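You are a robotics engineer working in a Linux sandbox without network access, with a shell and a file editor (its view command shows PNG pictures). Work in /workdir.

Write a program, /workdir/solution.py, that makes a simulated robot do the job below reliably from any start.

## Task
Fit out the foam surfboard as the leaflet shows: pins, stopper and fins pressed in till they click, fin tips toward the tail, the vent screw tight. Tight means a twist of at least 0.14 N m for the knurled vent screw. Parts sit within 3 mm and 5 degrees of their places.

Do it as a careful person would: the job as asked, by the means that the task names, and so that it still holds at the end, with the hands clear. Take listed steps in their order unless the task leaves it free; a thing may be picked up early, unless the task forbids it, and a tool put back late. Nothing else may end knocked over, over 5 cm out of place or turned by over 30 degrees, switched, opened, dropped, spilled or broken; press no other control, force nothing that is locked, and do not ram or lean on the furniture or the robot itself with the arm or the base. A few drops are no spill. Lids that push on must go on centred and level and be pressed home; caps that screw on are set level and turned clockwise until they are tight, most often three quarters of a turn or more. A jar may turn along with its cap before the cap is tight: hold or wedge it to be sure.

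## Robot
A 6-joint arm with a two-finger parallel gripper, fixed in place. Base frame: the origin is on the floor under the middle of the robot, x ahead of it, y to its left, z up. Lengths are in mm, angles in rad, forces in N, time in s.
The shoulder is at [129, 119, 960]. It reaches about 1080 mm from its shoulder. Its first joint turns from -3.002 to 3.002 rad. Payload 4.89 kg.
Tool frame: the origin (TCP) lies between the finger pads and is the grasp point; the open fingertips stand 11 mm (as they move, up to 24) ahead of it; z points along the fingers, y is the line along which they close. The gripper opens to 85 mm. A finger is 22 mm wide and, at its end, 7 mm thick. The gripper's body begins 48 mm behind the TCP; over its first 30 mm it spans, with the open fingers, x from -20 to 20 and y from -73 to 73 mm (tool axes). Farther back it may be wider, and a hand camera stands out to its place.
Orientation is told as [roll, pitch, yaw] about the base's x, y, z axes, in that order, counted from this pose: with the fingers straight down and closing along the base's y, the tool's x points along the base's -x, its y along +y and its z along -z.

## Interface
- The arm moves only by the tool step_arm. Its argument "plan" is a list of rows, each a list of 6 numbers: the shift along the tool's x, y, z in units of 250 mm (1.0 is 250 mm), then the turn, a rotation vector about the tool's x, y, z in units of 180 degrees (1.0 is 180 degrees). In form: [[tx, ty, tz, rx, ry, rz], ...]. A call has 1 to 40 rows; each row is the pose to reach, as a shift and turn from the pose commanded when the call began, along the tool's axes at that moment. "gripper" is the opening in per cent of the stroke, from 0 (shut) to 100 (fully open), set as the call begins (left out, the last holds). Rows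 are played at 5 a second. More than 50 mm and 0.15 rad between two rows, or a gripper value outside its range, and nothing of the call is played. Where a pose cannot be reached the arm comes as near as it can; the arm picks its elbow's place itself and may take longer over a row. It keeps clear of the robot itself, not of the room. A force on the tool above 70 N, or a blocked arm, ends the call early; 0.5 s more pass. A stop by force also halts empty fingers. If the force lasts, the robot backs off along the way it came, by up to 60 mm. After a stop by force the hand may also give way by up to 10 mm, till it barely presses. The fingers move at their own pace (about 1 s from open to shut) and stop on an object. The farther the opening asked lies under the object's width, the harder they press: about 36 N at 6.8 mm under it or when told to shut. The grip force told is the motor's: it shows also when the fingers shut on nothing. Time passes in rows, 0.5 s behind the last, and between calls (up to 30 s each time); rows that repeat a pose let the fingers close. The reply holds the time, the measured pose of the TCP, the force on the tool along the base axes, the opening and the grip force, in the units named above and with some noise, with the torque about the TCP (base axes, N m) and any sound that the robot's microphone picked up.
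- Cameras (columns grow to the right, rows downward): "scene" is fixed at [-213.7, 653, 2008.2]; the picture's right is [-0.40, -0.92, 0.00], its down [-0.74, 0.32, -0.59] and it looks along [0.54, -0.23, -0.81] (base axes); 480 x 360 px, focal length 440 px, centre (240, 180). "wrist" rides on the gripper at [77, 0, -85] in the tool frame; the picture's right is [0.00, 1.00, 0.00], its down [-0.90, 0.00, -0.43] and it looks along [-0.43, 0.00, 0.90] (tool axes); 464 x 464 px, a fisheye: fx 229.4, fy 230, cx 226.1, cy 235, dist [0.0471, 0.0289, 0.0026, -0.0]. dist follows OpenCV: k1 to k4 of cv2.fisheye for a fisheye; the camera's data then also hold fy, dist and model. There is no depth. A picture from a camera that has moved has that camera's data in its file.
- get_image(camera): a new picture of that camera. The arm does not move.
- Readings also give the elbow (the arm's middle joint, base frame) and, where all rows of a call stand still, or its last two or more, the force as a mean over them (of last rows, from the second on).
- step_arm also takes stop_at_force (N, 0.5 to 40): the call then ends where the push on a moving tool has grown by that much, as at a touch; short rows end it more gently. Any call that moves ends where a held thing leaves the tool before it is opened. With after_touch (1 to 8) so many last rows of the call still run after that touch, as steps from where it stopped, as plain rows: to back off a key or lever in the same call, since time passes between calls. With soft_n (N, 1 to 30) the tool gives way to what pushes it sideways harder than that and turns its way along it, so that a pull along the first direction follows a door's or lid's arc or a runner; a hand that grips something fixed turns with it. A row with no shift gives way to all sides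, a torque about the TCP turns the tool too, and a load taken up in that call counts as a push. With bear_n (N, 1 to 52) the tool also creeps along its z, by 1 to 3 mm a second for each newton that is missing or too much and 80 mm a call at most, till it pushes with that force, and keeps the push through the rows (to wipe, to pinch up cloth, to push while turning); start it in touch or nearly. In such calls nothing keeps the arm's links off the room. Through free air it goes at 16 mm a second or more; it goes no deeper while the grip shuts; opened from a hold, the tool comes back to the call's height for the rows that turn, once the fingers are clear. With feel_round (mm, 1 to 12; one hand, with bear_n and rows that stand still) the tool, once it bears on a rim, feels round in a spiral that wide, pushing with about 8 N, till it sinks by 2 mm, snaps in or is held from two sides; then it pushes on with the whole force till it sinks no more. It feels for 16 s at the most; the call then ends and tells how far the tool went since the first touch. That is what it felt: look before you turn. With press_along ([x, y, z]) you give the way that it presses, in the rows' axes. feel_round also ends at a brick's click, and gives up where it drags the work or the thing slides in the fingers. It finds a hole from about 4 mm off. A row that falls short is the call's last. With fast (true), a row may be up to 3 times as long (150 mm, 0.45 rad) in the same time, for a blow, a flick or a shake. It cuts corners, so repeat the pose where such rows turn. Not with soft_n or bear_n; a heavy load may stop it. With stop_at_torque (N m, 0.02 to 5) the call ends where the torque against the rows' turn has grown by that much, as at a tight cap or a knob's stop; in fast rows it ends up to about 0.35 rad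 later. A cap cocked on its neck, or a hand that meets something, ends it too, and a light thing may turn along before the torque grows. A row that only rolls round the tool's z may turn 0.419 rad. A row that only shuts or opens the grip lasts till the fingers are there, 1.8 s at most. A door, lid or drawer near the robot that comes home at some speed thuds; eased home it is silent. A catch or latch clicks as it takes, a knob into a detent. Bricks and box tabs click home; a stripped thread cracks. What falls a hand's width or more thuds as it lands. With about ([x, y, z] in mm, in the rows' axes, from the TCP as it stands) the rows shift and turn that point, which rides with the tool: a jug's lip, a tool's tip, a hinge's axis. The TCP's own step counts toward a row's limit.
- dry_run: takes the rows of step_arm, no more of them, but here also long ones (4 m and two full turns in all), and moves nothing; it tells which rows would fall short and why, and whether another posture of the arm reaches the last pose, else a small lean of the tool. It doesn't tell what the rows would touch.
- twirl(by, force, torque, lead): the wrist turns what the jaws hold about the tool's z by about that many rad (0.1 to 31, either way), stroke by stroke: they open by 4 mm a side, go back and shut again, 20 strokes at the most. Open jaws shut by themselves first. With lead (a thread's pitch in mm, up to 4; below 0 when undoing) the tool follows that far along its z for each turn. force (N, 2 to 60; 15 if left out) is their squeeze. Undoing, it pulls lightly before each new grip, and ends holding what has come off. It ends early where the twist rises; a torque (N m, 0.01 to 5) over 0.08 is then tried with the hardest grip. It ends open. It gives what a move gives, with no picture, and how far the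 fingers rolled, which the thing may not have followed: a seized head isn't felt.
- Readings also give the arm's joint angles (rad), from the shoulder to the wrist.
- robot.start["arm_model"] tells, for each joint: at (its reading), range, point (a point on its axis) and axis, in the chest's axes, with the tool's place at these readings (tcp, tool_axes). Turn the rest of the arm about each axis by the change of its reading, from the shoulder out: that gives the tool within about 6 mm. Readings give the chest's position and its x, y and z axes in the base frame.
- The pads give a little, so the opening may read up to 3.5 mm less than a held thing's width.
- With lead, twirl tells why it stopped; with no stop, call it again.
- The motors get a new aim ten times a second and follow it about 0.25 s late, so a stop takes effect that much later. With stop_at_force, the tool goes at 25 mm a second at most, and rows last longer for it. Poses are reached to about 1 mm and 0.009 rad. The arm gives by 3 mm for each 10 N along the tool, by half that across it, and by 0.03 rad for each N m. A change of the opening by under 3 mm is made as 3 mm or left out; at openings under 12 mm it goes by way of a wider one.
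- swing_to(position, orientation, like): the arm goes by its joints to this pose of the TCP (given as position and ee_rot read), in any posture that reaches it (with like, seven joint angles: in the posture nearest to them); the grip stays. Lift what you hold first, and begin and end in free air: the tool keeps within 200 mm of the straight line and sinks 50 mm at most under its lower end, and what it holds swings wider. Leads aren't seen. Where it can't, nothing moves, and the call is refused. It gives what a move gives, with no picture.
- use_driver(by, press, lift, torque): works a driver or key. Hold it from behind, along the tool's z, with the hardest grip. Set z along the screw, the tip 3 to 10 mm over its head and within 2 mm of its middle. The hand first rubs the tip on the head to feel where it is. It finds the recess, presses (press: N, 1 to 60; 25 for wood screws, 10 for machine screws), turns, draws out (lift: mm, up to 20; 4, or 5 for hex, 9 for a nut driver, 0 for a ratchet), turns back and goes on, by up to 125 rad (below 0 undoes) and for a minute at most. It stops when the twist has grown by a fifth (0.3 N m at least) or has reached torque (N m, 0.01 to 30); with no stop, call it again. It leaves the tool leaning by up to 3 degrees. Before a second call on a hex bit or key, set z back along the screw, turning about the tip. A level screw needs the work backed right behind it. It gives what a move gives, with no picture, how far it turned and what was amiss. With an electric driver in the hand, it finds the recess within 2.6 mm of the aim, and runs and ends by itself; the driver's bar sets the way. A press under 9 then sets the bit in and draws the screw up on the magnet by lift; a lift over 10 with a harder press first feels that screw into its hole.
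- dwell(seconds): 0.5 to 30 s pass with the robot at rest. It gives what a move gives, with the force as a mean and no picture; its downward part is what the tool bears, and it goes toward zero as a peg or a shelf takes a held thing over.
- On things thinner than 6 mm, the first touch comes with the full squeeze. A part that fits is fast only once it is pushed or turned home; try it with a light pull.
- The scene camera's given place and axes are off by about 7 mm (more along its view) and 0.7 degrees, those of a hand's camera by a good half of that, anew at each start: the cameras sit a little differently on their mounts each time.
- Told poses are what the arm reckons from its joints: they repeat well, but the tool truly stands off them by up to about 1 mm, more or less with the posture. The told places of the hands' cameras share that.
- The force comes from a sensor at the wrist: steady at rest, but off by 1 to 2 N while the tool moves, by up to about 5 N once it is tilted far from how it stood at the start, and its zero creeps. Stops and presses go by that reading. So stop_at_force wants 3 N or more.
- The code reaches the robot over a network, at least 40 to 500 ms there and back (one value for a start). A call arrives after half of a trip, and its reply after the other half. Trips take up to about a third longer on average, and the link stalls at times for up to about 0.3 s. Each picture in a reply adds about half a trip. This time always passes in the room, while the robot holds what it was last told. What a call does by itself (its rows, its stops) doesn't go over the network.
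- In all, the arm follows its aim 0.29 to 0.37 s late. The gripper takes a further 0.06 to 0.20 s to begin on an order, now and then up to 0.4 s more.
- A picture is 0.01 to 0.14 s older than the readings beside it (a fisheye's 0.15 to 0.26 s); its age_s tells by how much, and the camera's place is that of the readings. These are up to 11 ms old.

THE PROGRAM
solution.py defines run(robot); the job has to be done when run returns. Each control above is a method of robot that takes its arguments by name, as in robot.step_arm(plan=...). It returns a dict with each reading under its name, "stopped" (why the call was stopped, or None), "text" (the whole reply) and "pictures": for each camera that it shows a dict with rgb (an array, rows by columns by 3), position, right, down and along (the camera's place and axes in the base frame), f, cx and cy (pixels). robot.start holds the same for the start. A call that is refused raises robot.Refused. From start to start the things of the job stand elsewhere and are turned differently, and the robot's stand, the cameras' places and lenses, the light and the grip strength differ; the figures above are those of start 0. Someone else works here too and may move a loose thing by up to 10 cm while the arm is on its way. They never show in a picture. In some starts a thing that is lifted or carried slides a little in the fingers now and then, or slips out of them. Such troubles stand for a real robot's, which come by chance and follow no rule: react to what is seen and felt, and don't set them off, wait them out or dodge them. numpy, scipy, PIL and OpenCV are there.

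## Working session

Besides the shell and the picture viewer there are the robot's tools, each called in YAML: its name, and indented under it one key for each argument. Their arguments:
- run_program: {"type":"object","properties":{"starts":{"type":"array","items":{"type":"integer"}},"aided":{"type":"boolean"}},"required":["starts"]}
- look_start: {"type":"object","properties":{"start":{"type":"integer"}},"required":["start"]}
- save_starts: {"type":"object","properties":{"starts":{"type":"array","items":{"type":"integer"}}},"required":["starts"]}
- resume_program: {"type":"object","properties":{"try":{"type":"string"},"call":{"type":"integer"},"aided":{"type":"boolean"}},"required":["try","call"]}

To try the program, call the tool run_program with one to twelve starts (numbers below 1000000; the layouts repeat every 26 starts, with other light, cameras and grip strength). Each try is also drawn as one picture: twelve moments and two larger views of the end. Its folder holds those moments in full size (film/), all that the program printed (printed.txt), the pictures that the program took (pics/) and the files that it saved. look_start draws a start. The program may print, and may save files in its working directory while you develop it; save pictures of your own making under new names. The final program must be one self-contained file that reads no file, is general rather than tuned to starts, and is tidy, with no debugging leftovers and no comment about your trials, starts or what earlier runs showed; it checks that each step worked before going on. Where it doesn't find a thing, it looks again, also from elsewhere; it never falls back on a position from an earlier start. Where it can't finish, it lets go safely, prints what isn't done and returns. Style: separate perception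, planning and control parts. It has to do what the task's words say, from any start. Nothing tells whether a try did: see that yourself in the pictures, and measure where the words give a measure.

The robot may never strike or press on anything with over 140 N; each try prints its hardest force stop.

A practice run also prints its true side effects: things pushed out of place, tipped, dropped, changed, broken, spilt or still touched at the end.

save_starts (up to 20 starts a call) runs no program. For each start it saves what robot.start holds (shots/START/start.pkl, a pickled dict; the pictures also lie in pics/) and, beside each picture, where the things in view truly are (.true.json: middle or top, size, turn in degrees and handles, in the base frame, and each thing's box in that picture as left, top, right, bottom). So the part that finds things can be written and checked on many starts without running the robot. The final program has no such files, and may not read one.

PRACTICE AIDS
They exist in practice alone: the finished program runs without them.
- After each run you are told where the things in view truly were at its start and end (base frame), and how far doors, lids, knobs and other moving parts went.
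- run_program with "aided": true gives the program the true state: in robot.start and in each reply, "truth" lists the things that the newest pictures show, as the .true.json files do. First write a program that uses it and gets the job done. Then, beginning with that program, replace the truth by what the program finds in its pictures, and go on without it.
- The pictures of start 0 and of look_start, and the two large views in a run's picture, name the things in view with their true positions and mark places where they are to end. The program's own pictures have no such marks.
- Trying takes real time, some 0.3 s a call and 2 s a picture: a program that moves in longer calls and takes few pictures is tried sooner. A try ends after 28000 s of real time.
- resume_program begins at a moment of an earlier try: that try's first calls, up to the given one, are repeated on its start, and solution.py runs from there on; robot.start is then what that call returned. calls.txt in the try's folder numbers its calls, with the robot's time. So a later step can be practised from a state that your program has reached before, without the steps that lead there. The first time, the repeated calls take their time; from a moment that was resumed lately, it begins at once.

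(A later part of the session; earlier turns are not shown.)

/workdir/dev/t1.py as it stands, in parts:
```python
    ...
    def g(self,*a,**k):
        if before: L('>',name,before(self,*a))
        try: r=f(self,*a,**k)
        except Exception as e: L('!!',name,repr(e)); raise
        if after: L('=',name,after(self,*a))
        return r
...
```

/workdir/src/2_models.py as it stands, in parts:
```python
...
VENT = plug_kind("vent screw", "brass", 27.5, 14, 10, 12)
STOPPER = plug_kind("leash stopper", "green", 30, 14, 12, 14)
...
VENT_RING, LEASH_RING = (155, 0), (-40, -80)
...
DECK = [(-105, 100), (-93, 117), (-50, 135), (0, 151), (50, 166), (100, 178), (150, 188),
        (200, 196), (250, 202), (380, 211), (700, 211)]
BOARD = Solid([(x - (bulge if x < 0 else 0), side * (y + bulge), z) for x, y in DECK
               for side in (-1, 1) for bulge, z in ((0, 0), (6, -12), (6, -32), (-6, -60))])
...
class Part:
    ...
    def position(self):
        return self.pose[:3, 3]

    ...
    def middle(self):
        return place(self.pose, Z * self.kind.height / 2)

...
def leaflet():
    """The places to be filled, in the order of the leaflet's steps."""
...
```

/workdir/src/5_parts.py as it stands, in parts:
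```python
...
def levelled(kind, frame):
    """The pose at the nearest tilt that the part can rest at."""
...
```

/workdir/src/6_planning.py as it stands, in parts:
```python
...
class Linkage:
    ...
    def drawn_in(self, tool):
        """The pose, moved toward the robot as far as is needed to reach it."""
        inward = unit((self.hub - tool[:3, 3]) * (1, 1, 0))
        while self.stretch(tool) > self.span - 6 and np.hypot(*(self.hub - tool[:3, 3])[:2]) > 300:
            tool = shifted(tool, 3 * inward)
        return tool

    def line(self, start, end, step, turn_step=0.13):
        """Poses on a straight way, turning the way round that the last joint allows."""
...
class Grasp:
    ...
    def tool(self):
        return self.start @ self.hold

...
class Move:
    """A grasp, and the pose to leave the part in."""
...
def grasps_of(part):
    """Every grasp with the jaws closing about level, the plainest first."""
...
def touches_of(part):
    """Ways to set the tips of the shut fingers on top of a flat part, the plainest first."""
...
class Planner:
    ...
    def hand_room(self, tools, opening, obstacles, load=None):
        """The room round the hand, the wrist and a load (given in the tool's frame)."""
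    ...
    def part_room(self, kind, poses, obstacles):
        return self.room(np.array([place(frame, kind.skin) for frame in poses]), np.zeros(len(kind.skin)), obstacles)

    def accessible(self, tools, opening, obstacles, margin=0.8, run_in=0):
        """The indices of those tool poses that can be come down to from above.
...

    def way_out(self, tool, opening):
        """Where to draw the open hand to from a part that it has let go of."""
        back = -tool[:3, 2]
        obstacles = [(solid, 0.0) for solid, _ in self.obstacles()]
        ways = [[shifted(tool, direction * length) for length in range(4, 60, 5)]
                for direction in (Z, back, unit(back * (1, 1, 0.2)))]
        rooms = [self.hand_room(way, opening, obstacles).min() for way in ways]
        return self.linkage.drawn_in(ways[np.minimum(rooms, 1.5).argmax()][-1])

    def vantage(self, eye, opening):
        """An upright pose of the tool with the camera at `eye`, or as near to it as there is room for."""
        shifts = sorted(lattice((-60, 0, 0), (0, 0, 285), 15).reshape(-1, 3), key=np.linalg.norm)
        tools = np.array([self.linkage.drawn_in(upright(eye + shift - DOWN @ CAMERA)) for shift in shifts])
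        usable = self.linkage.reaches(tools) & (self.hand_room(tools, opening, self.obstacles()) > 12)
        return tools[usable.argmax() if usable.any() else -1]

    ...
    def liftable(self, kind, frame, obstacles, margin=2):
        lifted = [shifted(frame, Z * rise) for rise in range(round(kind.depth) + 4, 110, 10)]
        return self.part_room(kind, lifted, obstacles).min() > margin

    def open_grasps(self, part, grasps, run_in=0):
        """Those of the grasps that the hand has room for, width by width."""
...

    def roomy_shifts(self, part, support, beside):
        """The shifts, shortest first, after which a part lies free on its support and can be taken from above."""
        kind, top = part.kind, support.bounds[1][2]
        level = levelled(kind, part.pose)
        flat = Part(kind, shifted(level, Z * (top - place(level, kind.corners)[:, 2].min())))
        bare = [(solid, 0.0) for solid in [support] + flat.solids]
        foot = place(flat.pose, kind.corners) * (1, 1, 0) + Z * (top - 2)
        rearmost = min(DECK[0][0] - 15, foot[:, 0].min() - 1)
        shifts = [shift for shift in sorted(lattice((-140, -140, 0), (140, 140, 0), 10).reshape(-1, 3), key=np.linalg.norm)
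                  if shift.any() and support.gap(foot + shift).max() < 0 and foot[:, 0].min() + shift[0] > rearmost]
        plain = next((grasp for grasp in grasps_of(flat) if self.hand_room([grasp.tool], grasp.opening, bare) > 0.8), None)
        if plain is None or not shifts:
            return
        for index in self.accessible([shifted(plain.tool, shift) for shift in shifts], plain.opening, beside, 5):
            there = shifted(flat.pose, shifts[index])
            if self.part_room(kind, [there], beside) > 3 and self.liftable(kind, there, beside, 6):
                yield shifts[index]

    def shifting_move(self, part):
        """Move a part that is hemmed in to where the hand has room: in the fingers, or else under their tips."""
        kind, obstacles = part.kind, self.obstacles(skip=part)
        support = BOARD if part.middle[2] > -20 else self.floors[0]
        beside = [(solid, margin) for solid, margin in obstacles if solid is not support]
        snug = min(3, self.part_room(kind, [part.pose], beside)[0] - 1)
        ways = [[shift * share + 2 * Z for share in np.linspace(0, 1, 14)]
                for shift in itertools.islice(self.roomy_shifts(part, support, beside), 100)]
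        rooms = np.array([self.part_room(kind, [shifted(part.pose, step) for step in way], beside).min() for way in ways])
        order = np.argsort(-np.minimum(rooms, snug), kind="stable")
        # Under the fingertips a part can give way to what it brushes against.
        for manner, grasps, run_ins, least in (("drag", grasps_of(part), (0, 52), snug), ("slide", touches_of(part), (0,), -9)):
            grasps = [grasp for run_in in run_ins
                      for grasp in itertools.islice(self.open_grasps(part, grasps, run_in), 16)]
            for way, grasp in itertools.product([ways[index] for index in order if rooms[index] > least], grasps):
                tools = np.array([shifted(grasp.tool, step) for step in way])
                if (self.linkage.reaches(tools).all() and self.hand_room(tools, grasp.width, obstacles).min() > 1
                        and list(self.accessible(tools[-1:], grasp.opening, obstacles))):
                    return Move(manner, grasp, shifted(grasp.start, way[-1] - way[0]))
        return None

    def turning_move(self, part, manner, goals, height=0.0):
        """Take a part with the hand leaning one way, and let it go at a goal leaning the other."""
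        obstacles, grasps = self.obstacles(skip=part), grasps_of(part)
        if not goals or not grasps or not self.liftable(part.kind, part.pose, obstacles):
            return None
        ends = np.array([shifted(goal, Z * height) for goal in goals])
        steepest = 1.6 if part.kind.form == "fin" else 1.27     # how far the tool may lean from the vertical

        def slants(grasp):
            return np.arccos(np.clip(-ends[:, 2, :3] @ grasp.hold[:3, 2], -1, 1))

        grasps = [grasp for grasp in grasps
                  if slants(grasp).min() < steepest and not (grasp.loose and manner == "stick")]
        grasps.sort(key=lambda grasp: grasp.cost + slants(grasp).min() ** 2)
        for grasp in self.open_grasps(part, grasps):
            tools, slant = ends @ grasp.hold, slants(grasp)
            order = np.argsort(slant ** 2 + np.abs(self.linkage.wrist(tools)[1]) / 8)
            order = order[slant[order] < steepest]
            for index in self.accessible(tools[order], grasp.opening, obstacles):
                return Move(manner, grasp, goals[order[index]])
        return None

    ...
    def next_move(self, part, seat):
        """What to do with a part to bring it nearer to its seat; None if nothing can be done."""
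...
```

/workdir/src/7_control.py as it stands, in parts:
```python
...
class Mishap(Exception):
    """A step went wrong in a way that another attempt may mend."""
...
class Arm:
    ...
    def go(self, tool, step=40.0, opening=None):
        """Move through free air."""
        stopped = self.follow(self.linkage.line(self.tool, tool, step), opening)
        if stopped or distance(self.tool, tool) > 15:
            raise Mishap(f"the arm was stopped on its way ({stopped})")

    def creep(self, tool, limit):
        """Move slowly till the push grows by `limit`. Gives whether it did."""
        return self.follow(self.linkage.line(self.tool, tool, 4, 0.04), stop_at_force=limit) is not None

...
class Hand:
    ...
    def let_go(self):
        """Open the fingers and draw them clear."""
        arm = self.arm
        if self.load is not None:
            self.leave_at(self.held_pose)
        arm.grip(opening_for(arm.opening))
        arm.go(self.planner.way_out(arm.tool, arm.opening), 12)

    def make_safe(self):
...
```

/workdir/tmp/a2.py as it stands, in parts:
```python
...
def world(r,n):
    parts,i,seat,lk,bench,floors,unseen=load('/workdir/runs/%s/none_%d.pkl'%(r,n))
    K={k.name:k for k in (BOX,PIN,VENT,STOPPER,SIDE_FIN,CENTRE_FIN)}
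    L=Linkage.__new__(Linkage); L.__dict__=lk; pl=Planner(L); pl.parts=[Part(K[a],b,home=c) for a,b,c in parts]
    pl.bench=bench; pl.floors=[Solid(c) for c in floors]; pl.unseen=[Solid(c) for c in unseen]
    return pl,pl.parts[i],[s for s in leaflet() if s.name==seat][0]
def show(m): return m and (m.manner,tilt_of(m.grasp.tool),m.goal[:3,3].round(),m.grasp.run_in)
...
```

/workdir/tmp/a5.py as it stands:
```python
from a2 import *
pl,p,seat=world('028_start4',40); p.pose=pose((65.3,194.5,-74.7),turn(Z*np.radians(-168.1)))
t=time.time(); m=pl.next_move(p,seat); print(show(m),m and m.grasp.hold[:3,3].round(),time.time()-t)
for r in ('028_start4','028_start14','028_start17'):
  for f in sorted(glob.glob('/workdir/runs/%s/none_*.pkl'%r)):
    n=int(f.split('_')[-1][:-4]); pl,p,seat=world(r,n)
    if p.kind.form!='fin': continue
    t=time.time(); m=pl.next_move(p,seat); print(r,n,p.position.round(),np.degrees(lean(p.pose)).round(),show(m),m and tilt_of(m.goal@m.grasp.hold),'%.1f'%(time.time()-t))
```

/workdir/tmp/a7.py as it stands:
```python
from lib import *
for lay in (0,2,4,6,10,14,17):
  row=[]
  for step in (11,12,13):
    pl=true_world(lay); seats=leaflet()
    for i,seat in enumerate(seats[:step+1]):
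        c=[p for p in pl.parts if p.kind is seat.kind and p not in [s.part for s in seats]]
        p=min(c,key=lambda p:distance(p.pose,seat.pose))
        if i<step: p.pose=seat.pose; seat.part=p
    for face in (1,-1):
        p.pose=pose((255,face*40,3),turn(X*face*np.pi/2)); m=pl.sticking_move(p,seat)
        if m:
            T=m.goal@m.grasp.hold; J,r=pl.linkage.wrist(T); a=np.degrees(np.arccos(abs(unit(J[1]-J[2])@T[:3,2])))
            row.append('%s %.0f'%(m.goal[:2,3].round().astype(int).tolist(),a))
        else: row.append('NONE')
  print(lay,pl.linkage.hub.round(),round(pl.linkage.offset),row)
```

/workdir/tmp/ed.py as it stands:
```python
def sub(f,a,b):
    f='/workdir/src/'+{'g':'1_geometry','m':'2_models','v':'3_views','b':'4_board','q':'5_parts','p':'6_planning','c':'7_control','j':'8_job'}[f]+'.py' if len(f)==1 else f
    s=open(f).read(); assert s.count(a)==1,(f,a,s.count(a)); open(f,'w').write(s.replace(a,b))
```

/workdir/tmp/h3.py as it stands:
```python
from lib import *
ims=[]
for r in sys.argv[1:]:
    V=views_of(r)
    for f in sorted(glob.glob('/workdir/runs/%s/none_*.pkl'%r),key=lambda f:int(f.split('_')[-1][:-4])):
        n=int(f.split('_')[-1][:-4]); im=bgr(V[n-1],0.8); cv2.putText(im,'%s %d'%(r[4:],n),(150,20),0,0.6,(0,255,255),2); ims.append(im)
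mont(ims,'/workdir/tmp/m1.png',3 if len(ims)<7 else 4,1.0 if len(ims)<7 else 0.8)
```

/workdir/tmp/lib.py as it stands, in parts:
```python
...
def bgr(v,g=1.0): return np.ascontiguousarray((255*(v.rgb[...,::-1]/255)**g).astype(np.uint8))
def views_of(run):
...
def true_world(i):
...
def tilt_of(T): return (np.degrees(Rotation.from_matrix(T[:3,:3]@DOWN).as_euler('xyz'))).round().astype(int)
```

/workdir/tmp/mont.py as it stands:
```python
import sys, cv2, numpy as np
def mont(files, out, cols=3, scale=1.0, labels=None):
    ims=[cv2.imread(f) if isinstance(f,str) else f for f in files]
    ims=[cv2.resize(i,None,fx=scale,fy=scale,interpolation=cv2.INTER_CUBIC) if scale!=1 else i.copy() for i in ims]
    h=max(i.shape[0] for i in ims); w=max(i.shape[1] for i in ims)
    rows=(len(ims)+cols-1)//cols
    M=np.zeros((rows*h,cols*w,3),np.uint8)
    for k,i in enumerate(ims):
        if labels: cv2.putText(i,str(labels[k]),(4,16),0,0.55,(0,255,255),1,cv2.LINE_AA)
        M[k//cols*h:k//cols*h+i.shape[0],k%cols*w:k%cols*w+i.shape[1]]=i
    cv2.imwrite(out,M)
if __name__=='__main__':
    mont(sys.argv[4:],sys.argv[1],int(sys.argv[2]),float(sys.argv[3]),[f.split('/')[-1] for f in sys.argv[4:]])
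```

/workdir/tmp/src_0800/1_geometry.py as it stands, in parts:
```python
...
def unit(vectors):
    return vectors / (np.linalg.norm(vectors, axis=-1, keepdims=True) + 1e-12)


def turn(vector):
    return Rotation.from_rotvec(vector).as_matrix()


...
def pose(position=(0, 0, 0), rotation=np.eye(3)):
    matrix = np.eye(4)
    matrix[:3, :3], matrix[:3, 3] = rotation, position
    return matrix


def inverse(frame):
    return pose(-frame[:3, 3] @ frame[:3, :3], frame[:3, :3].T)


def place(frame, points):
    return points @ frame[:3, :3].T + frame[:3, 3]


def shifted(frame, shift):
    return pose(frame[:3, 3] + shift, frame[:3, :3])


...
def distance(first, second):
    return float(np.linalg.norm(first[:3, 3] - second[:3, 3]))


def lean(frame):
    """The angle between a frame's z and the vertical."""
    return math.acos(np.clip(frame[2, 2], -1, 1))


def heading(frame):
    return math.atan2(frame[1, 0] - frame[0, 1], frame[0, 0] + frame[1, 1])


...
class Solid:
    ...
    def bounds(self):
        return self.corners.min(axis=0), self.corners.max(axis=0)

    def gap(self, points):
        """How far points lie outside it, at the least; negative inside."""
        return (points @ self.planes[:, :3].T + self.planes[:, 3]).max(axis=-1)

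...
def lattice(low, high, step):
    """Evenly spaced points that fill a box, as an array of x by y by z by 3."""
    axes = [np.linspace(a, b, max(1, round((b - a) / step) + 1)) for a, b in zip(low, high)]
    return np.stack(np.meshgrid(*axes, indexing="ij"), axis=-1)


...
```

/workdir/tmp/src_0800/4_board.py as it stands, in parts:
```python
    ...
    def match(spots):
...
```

```bash
cd /workdir/tmp && awk '/> fill right rear pin/{f=1} /^FAILED/{f=0} f' ../runs/029_start0/log.txt | grep "^look\|^> scan\|^!!" | cut -c1-40 | awk '/^look/{printf " %s",$2; next} {printf "\n%s",$0}'; echo; cat > a8.py <<'E'
from lib import *
V=views_of('029_start0')
for v in V[60:110]:
    for x in v.meta['truth']:
        if x['name']=='push pin' and (x['tilt']>10 or abs(x['centre'][2]-835)>2 and abs(x['centre'][2]-765)>2): print(v.meta['n'],place(inverse(v.meta['frame']),np.array(x['centre'])).round(),x['tilt'],end='; ')
E
python3 a8.py
```

```text
 61 62 63
> scan 66 -125 ['pin'] 64 65 66 67
> scan 60 0 ['pin'] 68 69 70 71
> scan 60 -310 ['pin'] 72 73 74 75
> scan 330 0 ['pin'] 76 77 78 79 80 81
!! examine Lost('the pin is not where it 82 83
!! examine Lost('the pin is not where it 84 85
!! examine Lost('the pin is not where it
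> scan 60 -540 ['pin'] 86 87 88 89
> scan 60 310 ['pin'] 90 91 92 93
> scan 330 330 ['pin'] 94 95 96 97 98 99
!! examine Lost('the pin is not where it
> scan 60 540 ['pin'] 100 101 102 103
!! fill Unfinished('not found: pin')
107 [ 196. -122.   41.] 0; 
```

```bash
cd /workdir/tmp && cat > a8.py <<'E'
from lib import *
V=views_of('029_start0')
mont([bgr(V[i],0.8) for i in (64,67,72,75,80,86)],'m1.png',3,1.0)
E
python3 a8.py; ls ../runs/029_start0/film | head -3
```

```text
00_0s.png
01_34s.png
02_67s.png
```

View /workdir/tmp/m1.png

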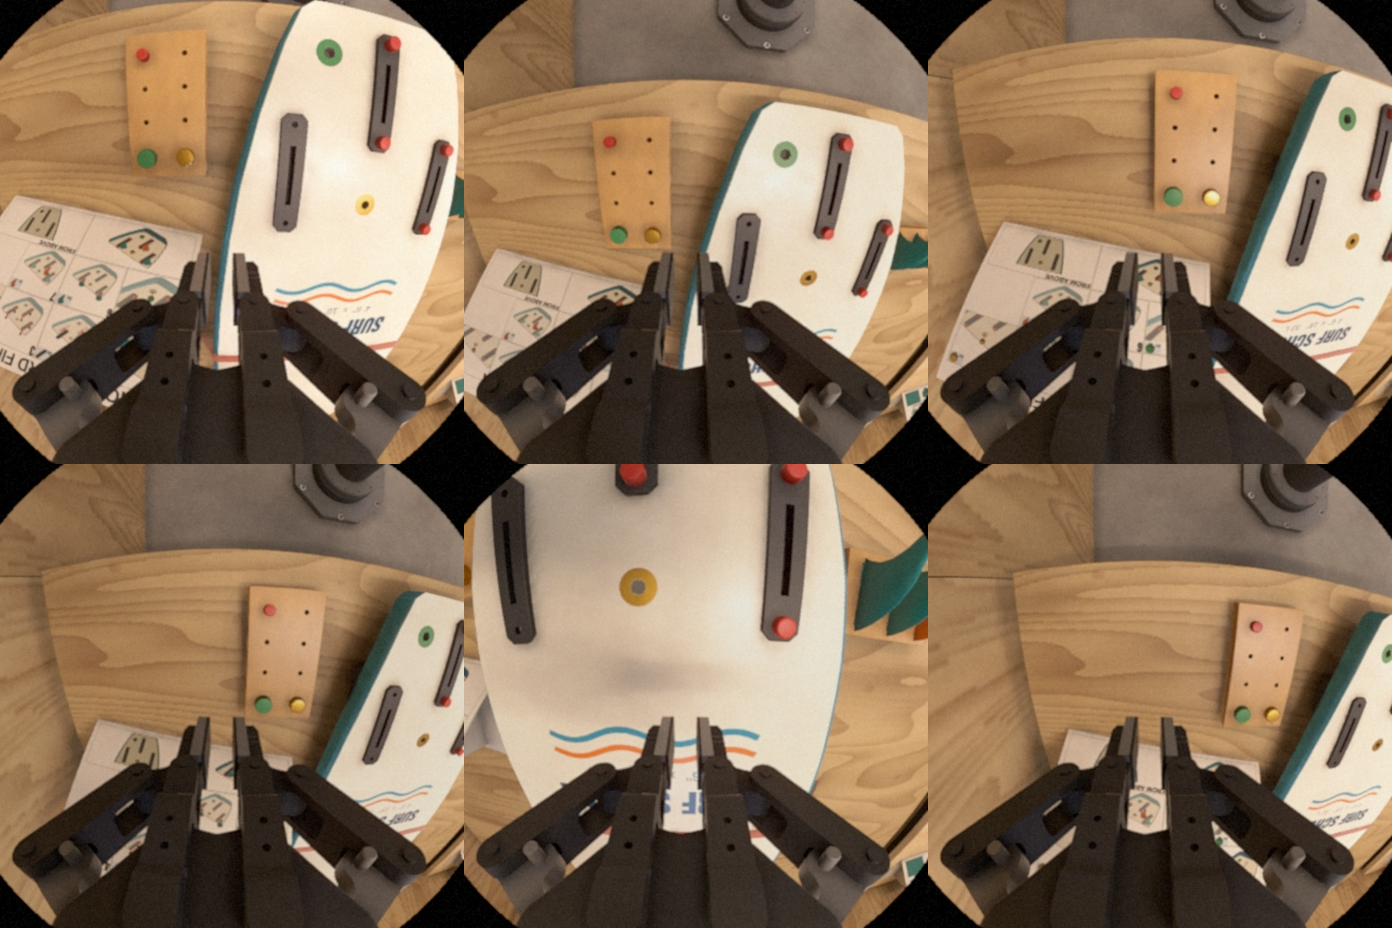

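```bash
cd /workdir/tmp && cat > a9.py <<'E'
from a2 import *
def dbg(pl,p):
    print(p.position.round(),np.degrees(heading(p.pose)).round(),np.degrees(lean(p.pose)).round())
    obstacles=pl.obstacles(skip=p); support=BOARD if p.middle[2]>-20 else pl.floors[0]; beside=[o for o in obstacles if o[0] is not support]
    t=time.time(); S=list(pl.roomy_shifts(p,support,beside)); print(len(S),'%.1f'%(time.time()-t),'now',pl.part_room(p.kind,[p.pose],beside))
    print([(s[:2].tolist(),pl.part_room(p.kind,[shifted(p.pose,s*k+2*Z) for k in np.linspace(0,1,14)],beside).min().round(1).item()) for s in S[:14]])
    t=time.time(); G=list(itertools.islice(pl.open_grasps(p,touches_of(p)),16)); print(len(G),[tilt_of(g.tool).tolist() for g in G[:4]],'%.1f'%(time.time()-t))
    G=grasps_of(p); print([(round(g.width),round(g.hold[1,3]),round(pl.hand_room([g.tool],g.opening,obstacles)[0],1).item()) for g in G])
if __name__=='__main__':
  for r in sys.argv[1:]:
    for f in sorted(glob.glob('/workdir/runs/%s/none_*.pkl'%r)):
        pl,p,seat=world(r,int(f.split('_')[-1][:-4])); dbg(pl,p)
E
python3 a9.py 029_start4 029_start0; python3 h3.py 029_start4 029_start0
```

```text
[12. 20. 11.] 1.0 90.0
4 0.8 now [-0.49917308]
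[([140.0, 30.0], -7.0), ([140.0, 40.0], -7.0), ([140.0, 50.0], -7.9), ([140.0, 60.0], -8.0)]
16 [[0, 0, 0], [0, 0, -30], [0, 0, 30], [0, 0, -60]] 0.2
[(58, 12, -3.1), (71, 8, -3.1), (58, 15, -1.2), (71, 11, -0.1), (71, 8, -3.0), (58, 12, -3.1), (71, 11, -0.0), (58, 15, -1.2), (58, 17, 0.8), (71, 13, 1.9), (71, 13, 2.0), (58, 17, 0.8), (58, 19, 2.8), (71, 15, 3.7), (71, 15, 3.7), (58, 19, 2.8)]
[13. 22. 10.] -1.0 90.0
4 0.5 now [-0.99656082]
[([140.0, 30.0], -7.2), ([140.0, 40.0], -7.2), ([140.0, 50.0], -7.9), ([140.0, 60.0], -7.8)]
16 [[0, 0, 0], [0, 0, -30], [0, 0, 30], [0, 0, -60]] 0.1
[(58, 12, -3.7), (71, 8, -3.2), (58, 15, -1.3), (71, 11, -0.4), (71, 8, -3.1), (58, 12, -3.7), (71, 11, -0.4), (58, 15, -1.3), (58, 17, 0.7), (71, 13, 1.6), (71, 13, 1.6), (58, 17, 0.7), (58, 19, 2.7), (71, 15, 3.6), (71, 15, 3.6), (58, 19, 2.7)]
```

View /workdir/tmp/m1.png

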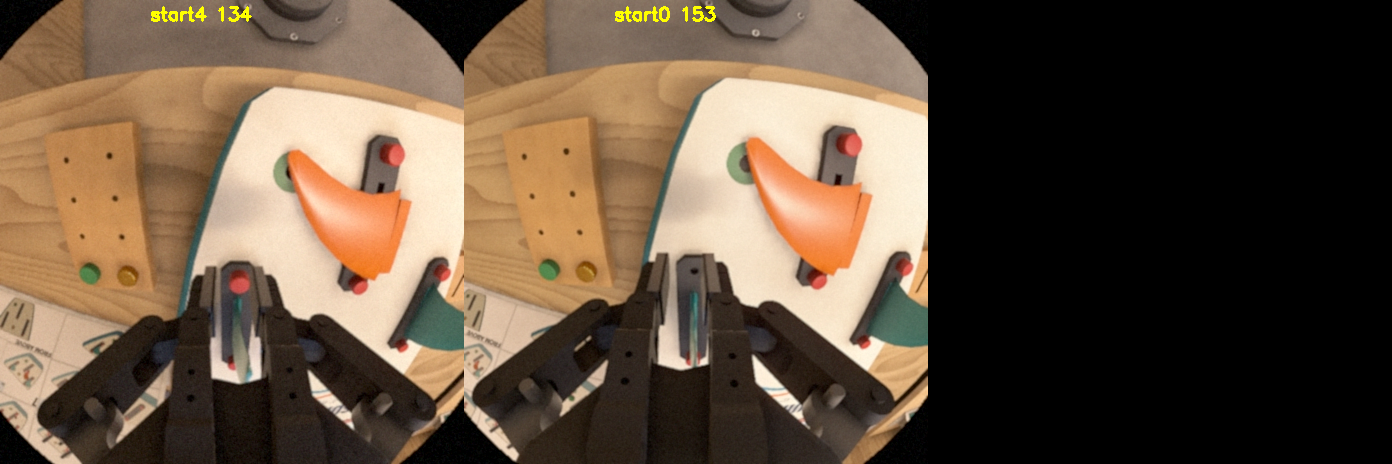

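```bash
cd /workdir/tmp && python3 - <<'E'
from ed import sub
s=open('/workdir/src/6_planning.py').read()
a=s.index('    def roomy_shifts'); b=s.index('    def shifting_move')
s=s[:a]+'''    def roomy_shifts(self, part, support, beside):
        """The shifts, shortest first, after which a part is still well on its support and can be taken from above."""
        kind, top = part.kind, support.bounds[1][2]
        level = levelled(kind, part.pose)
        flat = Part(kind, shifted(level, Z * (top - place(level, kind.corners)[:, 2].min())))
        bare = [(solid, 0.0) for solid in [support] + flat.solids]
        plain = next((grasp for grasp in grasps_of(flat) if self.hand_room([grasp.tool], grasp.opening, bare) > 0.8), None)
        core = place(flat.pose, 0.7 * kind.corners) * (1, 1, 0) + Z * (top - 2)
        rearmost = min(DECK[0][0] + 5, core[:, 0].min() - 1)
        shifts = sorted(lattice((-140, -140, 0), (140, 140, 0), 10).reshape(-1, 3), key=np.linalg.norm)[1:]
        shifts = [shift for shift in shifts if support.gap(core + shift).max() < 0 and min(core[:, 0] + shift[0]) > rearmost]
        if plain is not None and shifts:
            for index in self.accessible([shifted(plain.tool, shift) for shift in shifts], plain.opening, beside, 5):
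                if self.liftable(kind, shifted(part.pose, shifts[index]), beside, 6):
                    yield shifts[index]

'''+s[b:]
a=s.index('    def way_out'); b=s.index('    def vantage')
s=s[:a]+'''    def way_out(self, tool, opening):
        """Two poses by which to draw the open hand away from a part that it has let go of."""
        back = -tool[:3, 2]
        level = unit(back * (1, 1, 0.2))
        obstacles = [(solid, 0.0) for solid, _ in self.obstacles()]
        ways, rooms = [], []
        for first, second in ((Z, Z), (back, back), (back, Z), (level, level)):
            bend = self.linkage.drawn_in(shifted(tool, first * 20))
            end = self.linkage.drawn_in(shifted(bend, second * 40))
            ways.append([bend, end])
            tools = self.linkage.line(tool, bend, 4) + self.linkage.line(bend, end, 5)
            rooms.append(self.hand_room(tools, opening, obstacles).min())
        return ways[np.minimum(rooms, 1.5).argmax()]

'''+s[b:]
open('/workdir/src/6_planning.py','w').write(s)
sub('c','''        arm.go(self.planner.way_out(arm.tool, arm.opening), 12)
''','''        for tool in self.planner.way_out(arm.tool, arm.opening):
            if arm.creep(tool, 12):
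                raise Mishap("the fingers are caught")
''')
E
cat > a10.py <<'E'
from a2 import *
for r in sys.argv[1:]:
    for f in sorted(glob.glob('/workdir/runs/%s/none_*.pkl'%r)):
        pl,p,seat=world(r,int(f.split('_')[-1][:-4]))
        for q in pl.parts:
            if q.kind is STOPPER and seat.kind.form=='fin': q.pose=pose((*LEASH_RING,0))
            if q.kind is VENT and seat.kind.form=='fin': q.pose=pose((*VENT_RING,0))
        t=time.time(); m=pl.next_move(p,seat); print(r,p.kind.name,p.position.round(),np.degrees(lean(p.pose)).round(),show(m),'%.1f'%(time.time()-t))
E
python3 a10.py 029_start4 029_start0; python3 a5.py; grep -n "stretch\|span" ../src/6_planning.py | head -20
```

```text
029_start4 centre fin [12. 20. 11.] 90.0 ('slide', array([0, 0, 0]), array([12.,  0., 11.]), 0) 1.3
029_start0 centre fin [13. 22. 10.] 90.0 ('slide', array([0, 0, 0]), array([13.,  2., 10.]), 0) 0.9
('slide', array([-12, -12,   1]), array([-45., 224., -75.]), 0) [ 4. -6. 40.] 16.544825077056885
028_start4 249 [ 150. -141.    3.] 90.0 ('drag', array([ -1,   0, -32]), array([ 140., -141.,    3.]), 0) [ -1   0 -32] 1.2
028_start4 287 [112. 163.  10.] 90.0 ('slide', array([0, 0, 0]), array([122., 123.,  10.]), 0) [0 0 0] 1.3
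028_start14 130 [78. 68.  5.] 84.0 ('slide', array([0, 0, 0]), array([88., 28.,  5.]), 0) [0 0 0] 1.3
028_start17 104 [116. -72.   6.] 82.0 ('slide', array([0, 0, 0]), array([146., -12.,   6.]), 0) [0 0 0] 1.0
028_start17 106 [  76. -270.  -41.] 104.0 None None 0.6
028_start17 93 [116. -72.   6.] 82.0 ('slide', array([0, 0, 0]), array([146., -12.,   6.]), 0) [0 0 0] 1.0
37:        self.span = np.linalg.norm(np.cross(np.diff(points[[1, 3, 4]], axis=0), side), axis=1).sum()
54:    def stretch(self, tools):
59:        stretch, (joints, roll) = self.stretch(tools), self.wrist(tools)
62:        return (stretch < self.span - 3) & (stretch > 200) & (np.abs(roll) < self.roll_limit - 0.08) & ~locked
67:        while self.stretch(tool) > self.span - 6 and np.hypot(*(self.hub - tool[:3, 3])[:2]) > 300:
```

```bash
cd /workdir/tmp && sed -i "s/row.append('%s %.0f'%(m.goal\[:2,3\].round().astype(int).tolist(),a))/row.append('%s %.0f s%.0f'%(m.goal[:2,3].round().astype(int).tolist(),a,pl.linkage.span-pl.linkage.stretch(T)))/" a7.py && python3 a7.py; grep -B3 -A2 "^ #602" ../runs/029_start4/log.txt | head -0; python3 - <<'E'
import re
for l in open('/workdir/runs/029_start4/calls.txt'):
    if re.match(r'\s*60[3-5]\b',l): print(l[:400])
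E
```

```text
0 [-648.   87.  130.] 134 ['[0, 0] 38 s78', '[0, 0] 39 s112', '[0, 0] 38 s90', '[0, 0] 39 s112', '[0, 0] 38 s90', '[0, 0] 39 s112']
2 [-531.  330.  130.] 134 ['[0, 0] 56 s23', '[0, 0] 59 s49', '[0, 0] 57 s34', '[0, 0] 59 s49', '[0, 0] 57 s34', '[0, 0] 59 s49']
4 [-631.  130.  130.] 134 ['[0, 0] 41 s72', '[0, 0] 43 s104', '[0, 0] 41 s83', '[0, 0] 43 s104', '[0, 0] 41 s83', '[0, 0] 43 s104']
6 [-549.  188.  130.] 134 ['[0, 0] 49 s108', '[0, 0] 51 s138', '[0, 0] 49 s119', '[0, 0] 51 s138', '[0, 0] 49 s119', '[0, 0] 51 s137']
10 [-531.  130.  130.] 134 ['[0, 0] 47 s157', '[120, -122] 48 s16', '[0, 0] 47 s169', '[0, 0] 49 s188', '[0, 0] 47 s168', '[0, 0] 49 s188']
14 [-649.  173.  130.] 134 ['[0, 0] 42 s34', '[0, 0] 44 s66', '[0, 0] 43 s45', '[0, 0] 44 s66', '[0, 0] 43 s45', '[0, 0] 44 s66']
17 [-431.  230.  130.] 134 ['[0, 0] 59 s167', '[120, -122] 58 s19', '[0, 0] 60 s177', '[0, 0] 62 s192', '[0, 0] 60 s177', '[0, 0] 62 s192']
603 851.5 s step_arm

604 853.6 s step_arm

605 855.3 s step_arm
```

```bash
cd /workdir/tmp && python3 - <<'E'
from ed import sub
s=open('/workdir/src/6_planning.py').read()
a=s.index('    def way_out'); b=s.index('    def vantage')
s=s[:a]+'''    def way_out(self, tool, opening, obstacles):
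        """Two poses by which to draw the open hand away from a part, and the room along them."""
        back = -tool[:3, 2]
        level = unit(back * (1, 1, 0.2))
        obstacles = [(solid, 0.0) for solid, _ in obstacles]
        ways = []
        for first, second in ((Z, Z), (back, back), (back, Z), (level, level)):
            bend = self.linkage.drawn_in(shifted(tool, first * 12))
            end = self.linkage.drawn_in(shifted(bend, second * 45))
            tools = self.linkage.line(tool, bend, 4) + self.linkage.line(bend, end, 5)
            ways.append(([bend, end], self.hand_room(tools, opening, obstacles).min()))
        return max(ways, key=lambda way: min(way[1], 1.5))

'''+s[b:]
open('/workdir/src/6_planning.py','w').write(s)
sub('p','''            for index in self.accessible(tools[order], grasp.opening, obstacles):
                return Move(manner, grasp, goals[order[index]])
''','''            for index in order[list(itertools.islice(self.accessible(tools[order], grasp.opening, obstacles), 3))]:
                left = [(solid, 0.0) for solid in Part(part.kind, ends[index]).solids]
                if self.way_out(tools[index], grasp.opening, obstacles + left)[1] > 0.5:
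                    return Move(manner, grasp, goals[index])
''')
sub('c','''        for tool in self.planner.way_out(arm.tool, arm.opening):
''','''        for tool in self.planner.way_out(arm.tool, arm.opening, self.planner.obstacles())[0]:
''')
E
python3 a7.py; python3 mc.py "[3,4,5,6,7,8,9,10]" "range(30)"
```

```text
0 [-648.   87.  130.] 134 ['[0, 0] 38 s78', '[0, 0] 39 s112', 'NONE', '[0, 0] 39 s112', 'NONE', '[0, 0] 39 s112']
2 [-531.  330.  130.] 134 ['[0, 0] 56 s23', '[0, 0] 59 s49', '[0, 0] 57 s34', '[0, 0] 59 s49', '[0, 0] 57 s34', '[0, 0] 59 s49']
4 [-631.  130.  130.] 134 ['[0, 0] 41 s72', '[0, 0] 43 s104', 'NONE', '[0, 0] 43 s104', 'NONE', '[0, 0] 43 s104']
6 [-549.  188.  130.] 134 ['[0, 0] 49 s108', '[0, 0] 51 s138', 'NONE', '[0, 0] 51 s138', '[140, 380] 24 s21', '[0, 0] 51 s137']
10 [-531.  130.  130.] 134 ['[0, 0] 47 s157', '[120, -122] 48 s16', 'NONE', '[0, 0] 49 s188', 'NONE', '[0, 0] 49 s188']
14 [-649.  173.  130.] 134 ['[0, 0] 42 s34', '[0, 0] 44 s66', 'NONE', '[0, 0] 44 s66', 'NONE', '[0, 0] 44 s66']
17 [-431.  230.  130.] 134 ['[0, 0] 59 s167', '[120, -122] 58 s19', 'NONE', '[0, 0] 62 s192', '[140, 380] 25 s144', '[0, 0] 62 s192']
16 L14 right rear pin [68, -174, -81] lean89 ax-172 False NONE 17s
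good 29 of 30
```

```bash
cd /workdir/tmp && cat > a11.py <<'E'
from lib import *
lay=4; step=13
pl=true_world(lay); seats=leaflet()
for i,seat in enumerate(seats[:step+1]):
    c=[p for p in pl.parts if p.kind is seat.kind and p not in [s.part for s in seats]]
    p=min(c,key=lambda p:distance(p.pose,seat.pose))
    if i<step: p.pose=seat.pose; seat.part=p
p.pose=pose((255,40,3),turn(X*np.pi/2)); obs=pl.obstacles(skip=p)
end=pose((0,0,14),turn(Z*np.pi)); left=[(s,0) for s in Part(p.kind,end).solids]
for g in grasps_of(p):
    T=end@g.hold
    if T[2,0]<0: continue
    b=-T[:3,2]
    print(round(g.width),g.hold[1,3].round(),T[:3,3].round(),T[:3,1].round(2),'obs',[pl.hand_room([shifted(T,b*k)],g.opening,obs)[0].round().item() for k in (0,4,8,12,16,24)],
      'up',[pl.hand_room([shifted(T,b*k+Z*z) for z in range(0,120,6)],g.opening,obs+left).min().round(1).item() for k in (0,4,6,8,12)])
E
python3 a11.py
```

```text
58 12.0 [ 19. -12.  77.] [ 0.91 -0.   -0.41] obs [0.0, 0.0, 0.0, -2.0, 1.0, -2.0] up [-2.2, -2.1, -1.9, -2.8, -3.6]
71 8.0 [ 9. -8. 58.] [ 0.96 -0.   -0.28] obs [4.0, 4.0, 3.0, -1.0, 1.0, -1.0] up [-2.1, -2.0, 0.0, 0.7, -3.3]
58 15.0 [ 19. -15.  77.] [ 0.91 -0.   -0.41] obs [0.0, 0.0, -1.0, -0.0, 2.0, -2.0] up [-1.7, -1.8, -3.1, -2.6, -2.6]
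71 11.0 [  9. -11.  58.] [ 0.96 -0.   -0.28] obs [4.0, 4.0, -0.0, 0.0, 0.0, -1.0] up [-2.2, 1.0, -0.3, -2.3, -2.9]
58 17.0 [ 19. -17.  77.] [ 0.91 -0.   -0.41] obs [0.0, 0.0, -2.0, 2.0, -0.0, -2.0] up [-2.9, -3.1, -2.6, -3.8, -3.3]
71 13.0 [  9. -13.  58.] [ 0.96 -0.   -0.28] obs [4.0, 2.0, -1.0, 2.0, -2.0, -2.0] up [-1.0, -0.3, -2.3, -4.0, -3.1]
58 19.0 [ 19. -19.  77.] [ 0.91 -0.   -0.41] obs [0.0, -1.0, -0.0, 2.0, -2.0, -2.0] up [-1.8, -2.6, -3.8, -2.6, -3.4]
71 15.0 [  9. -15.  58.] [ 0.96 -0.   -0.28] obs [4.0, -0.0, 0.0, 0.0, -1.0, -1.0] up [1.0, -2.3, -4.0, -2.9, -3.4]
```

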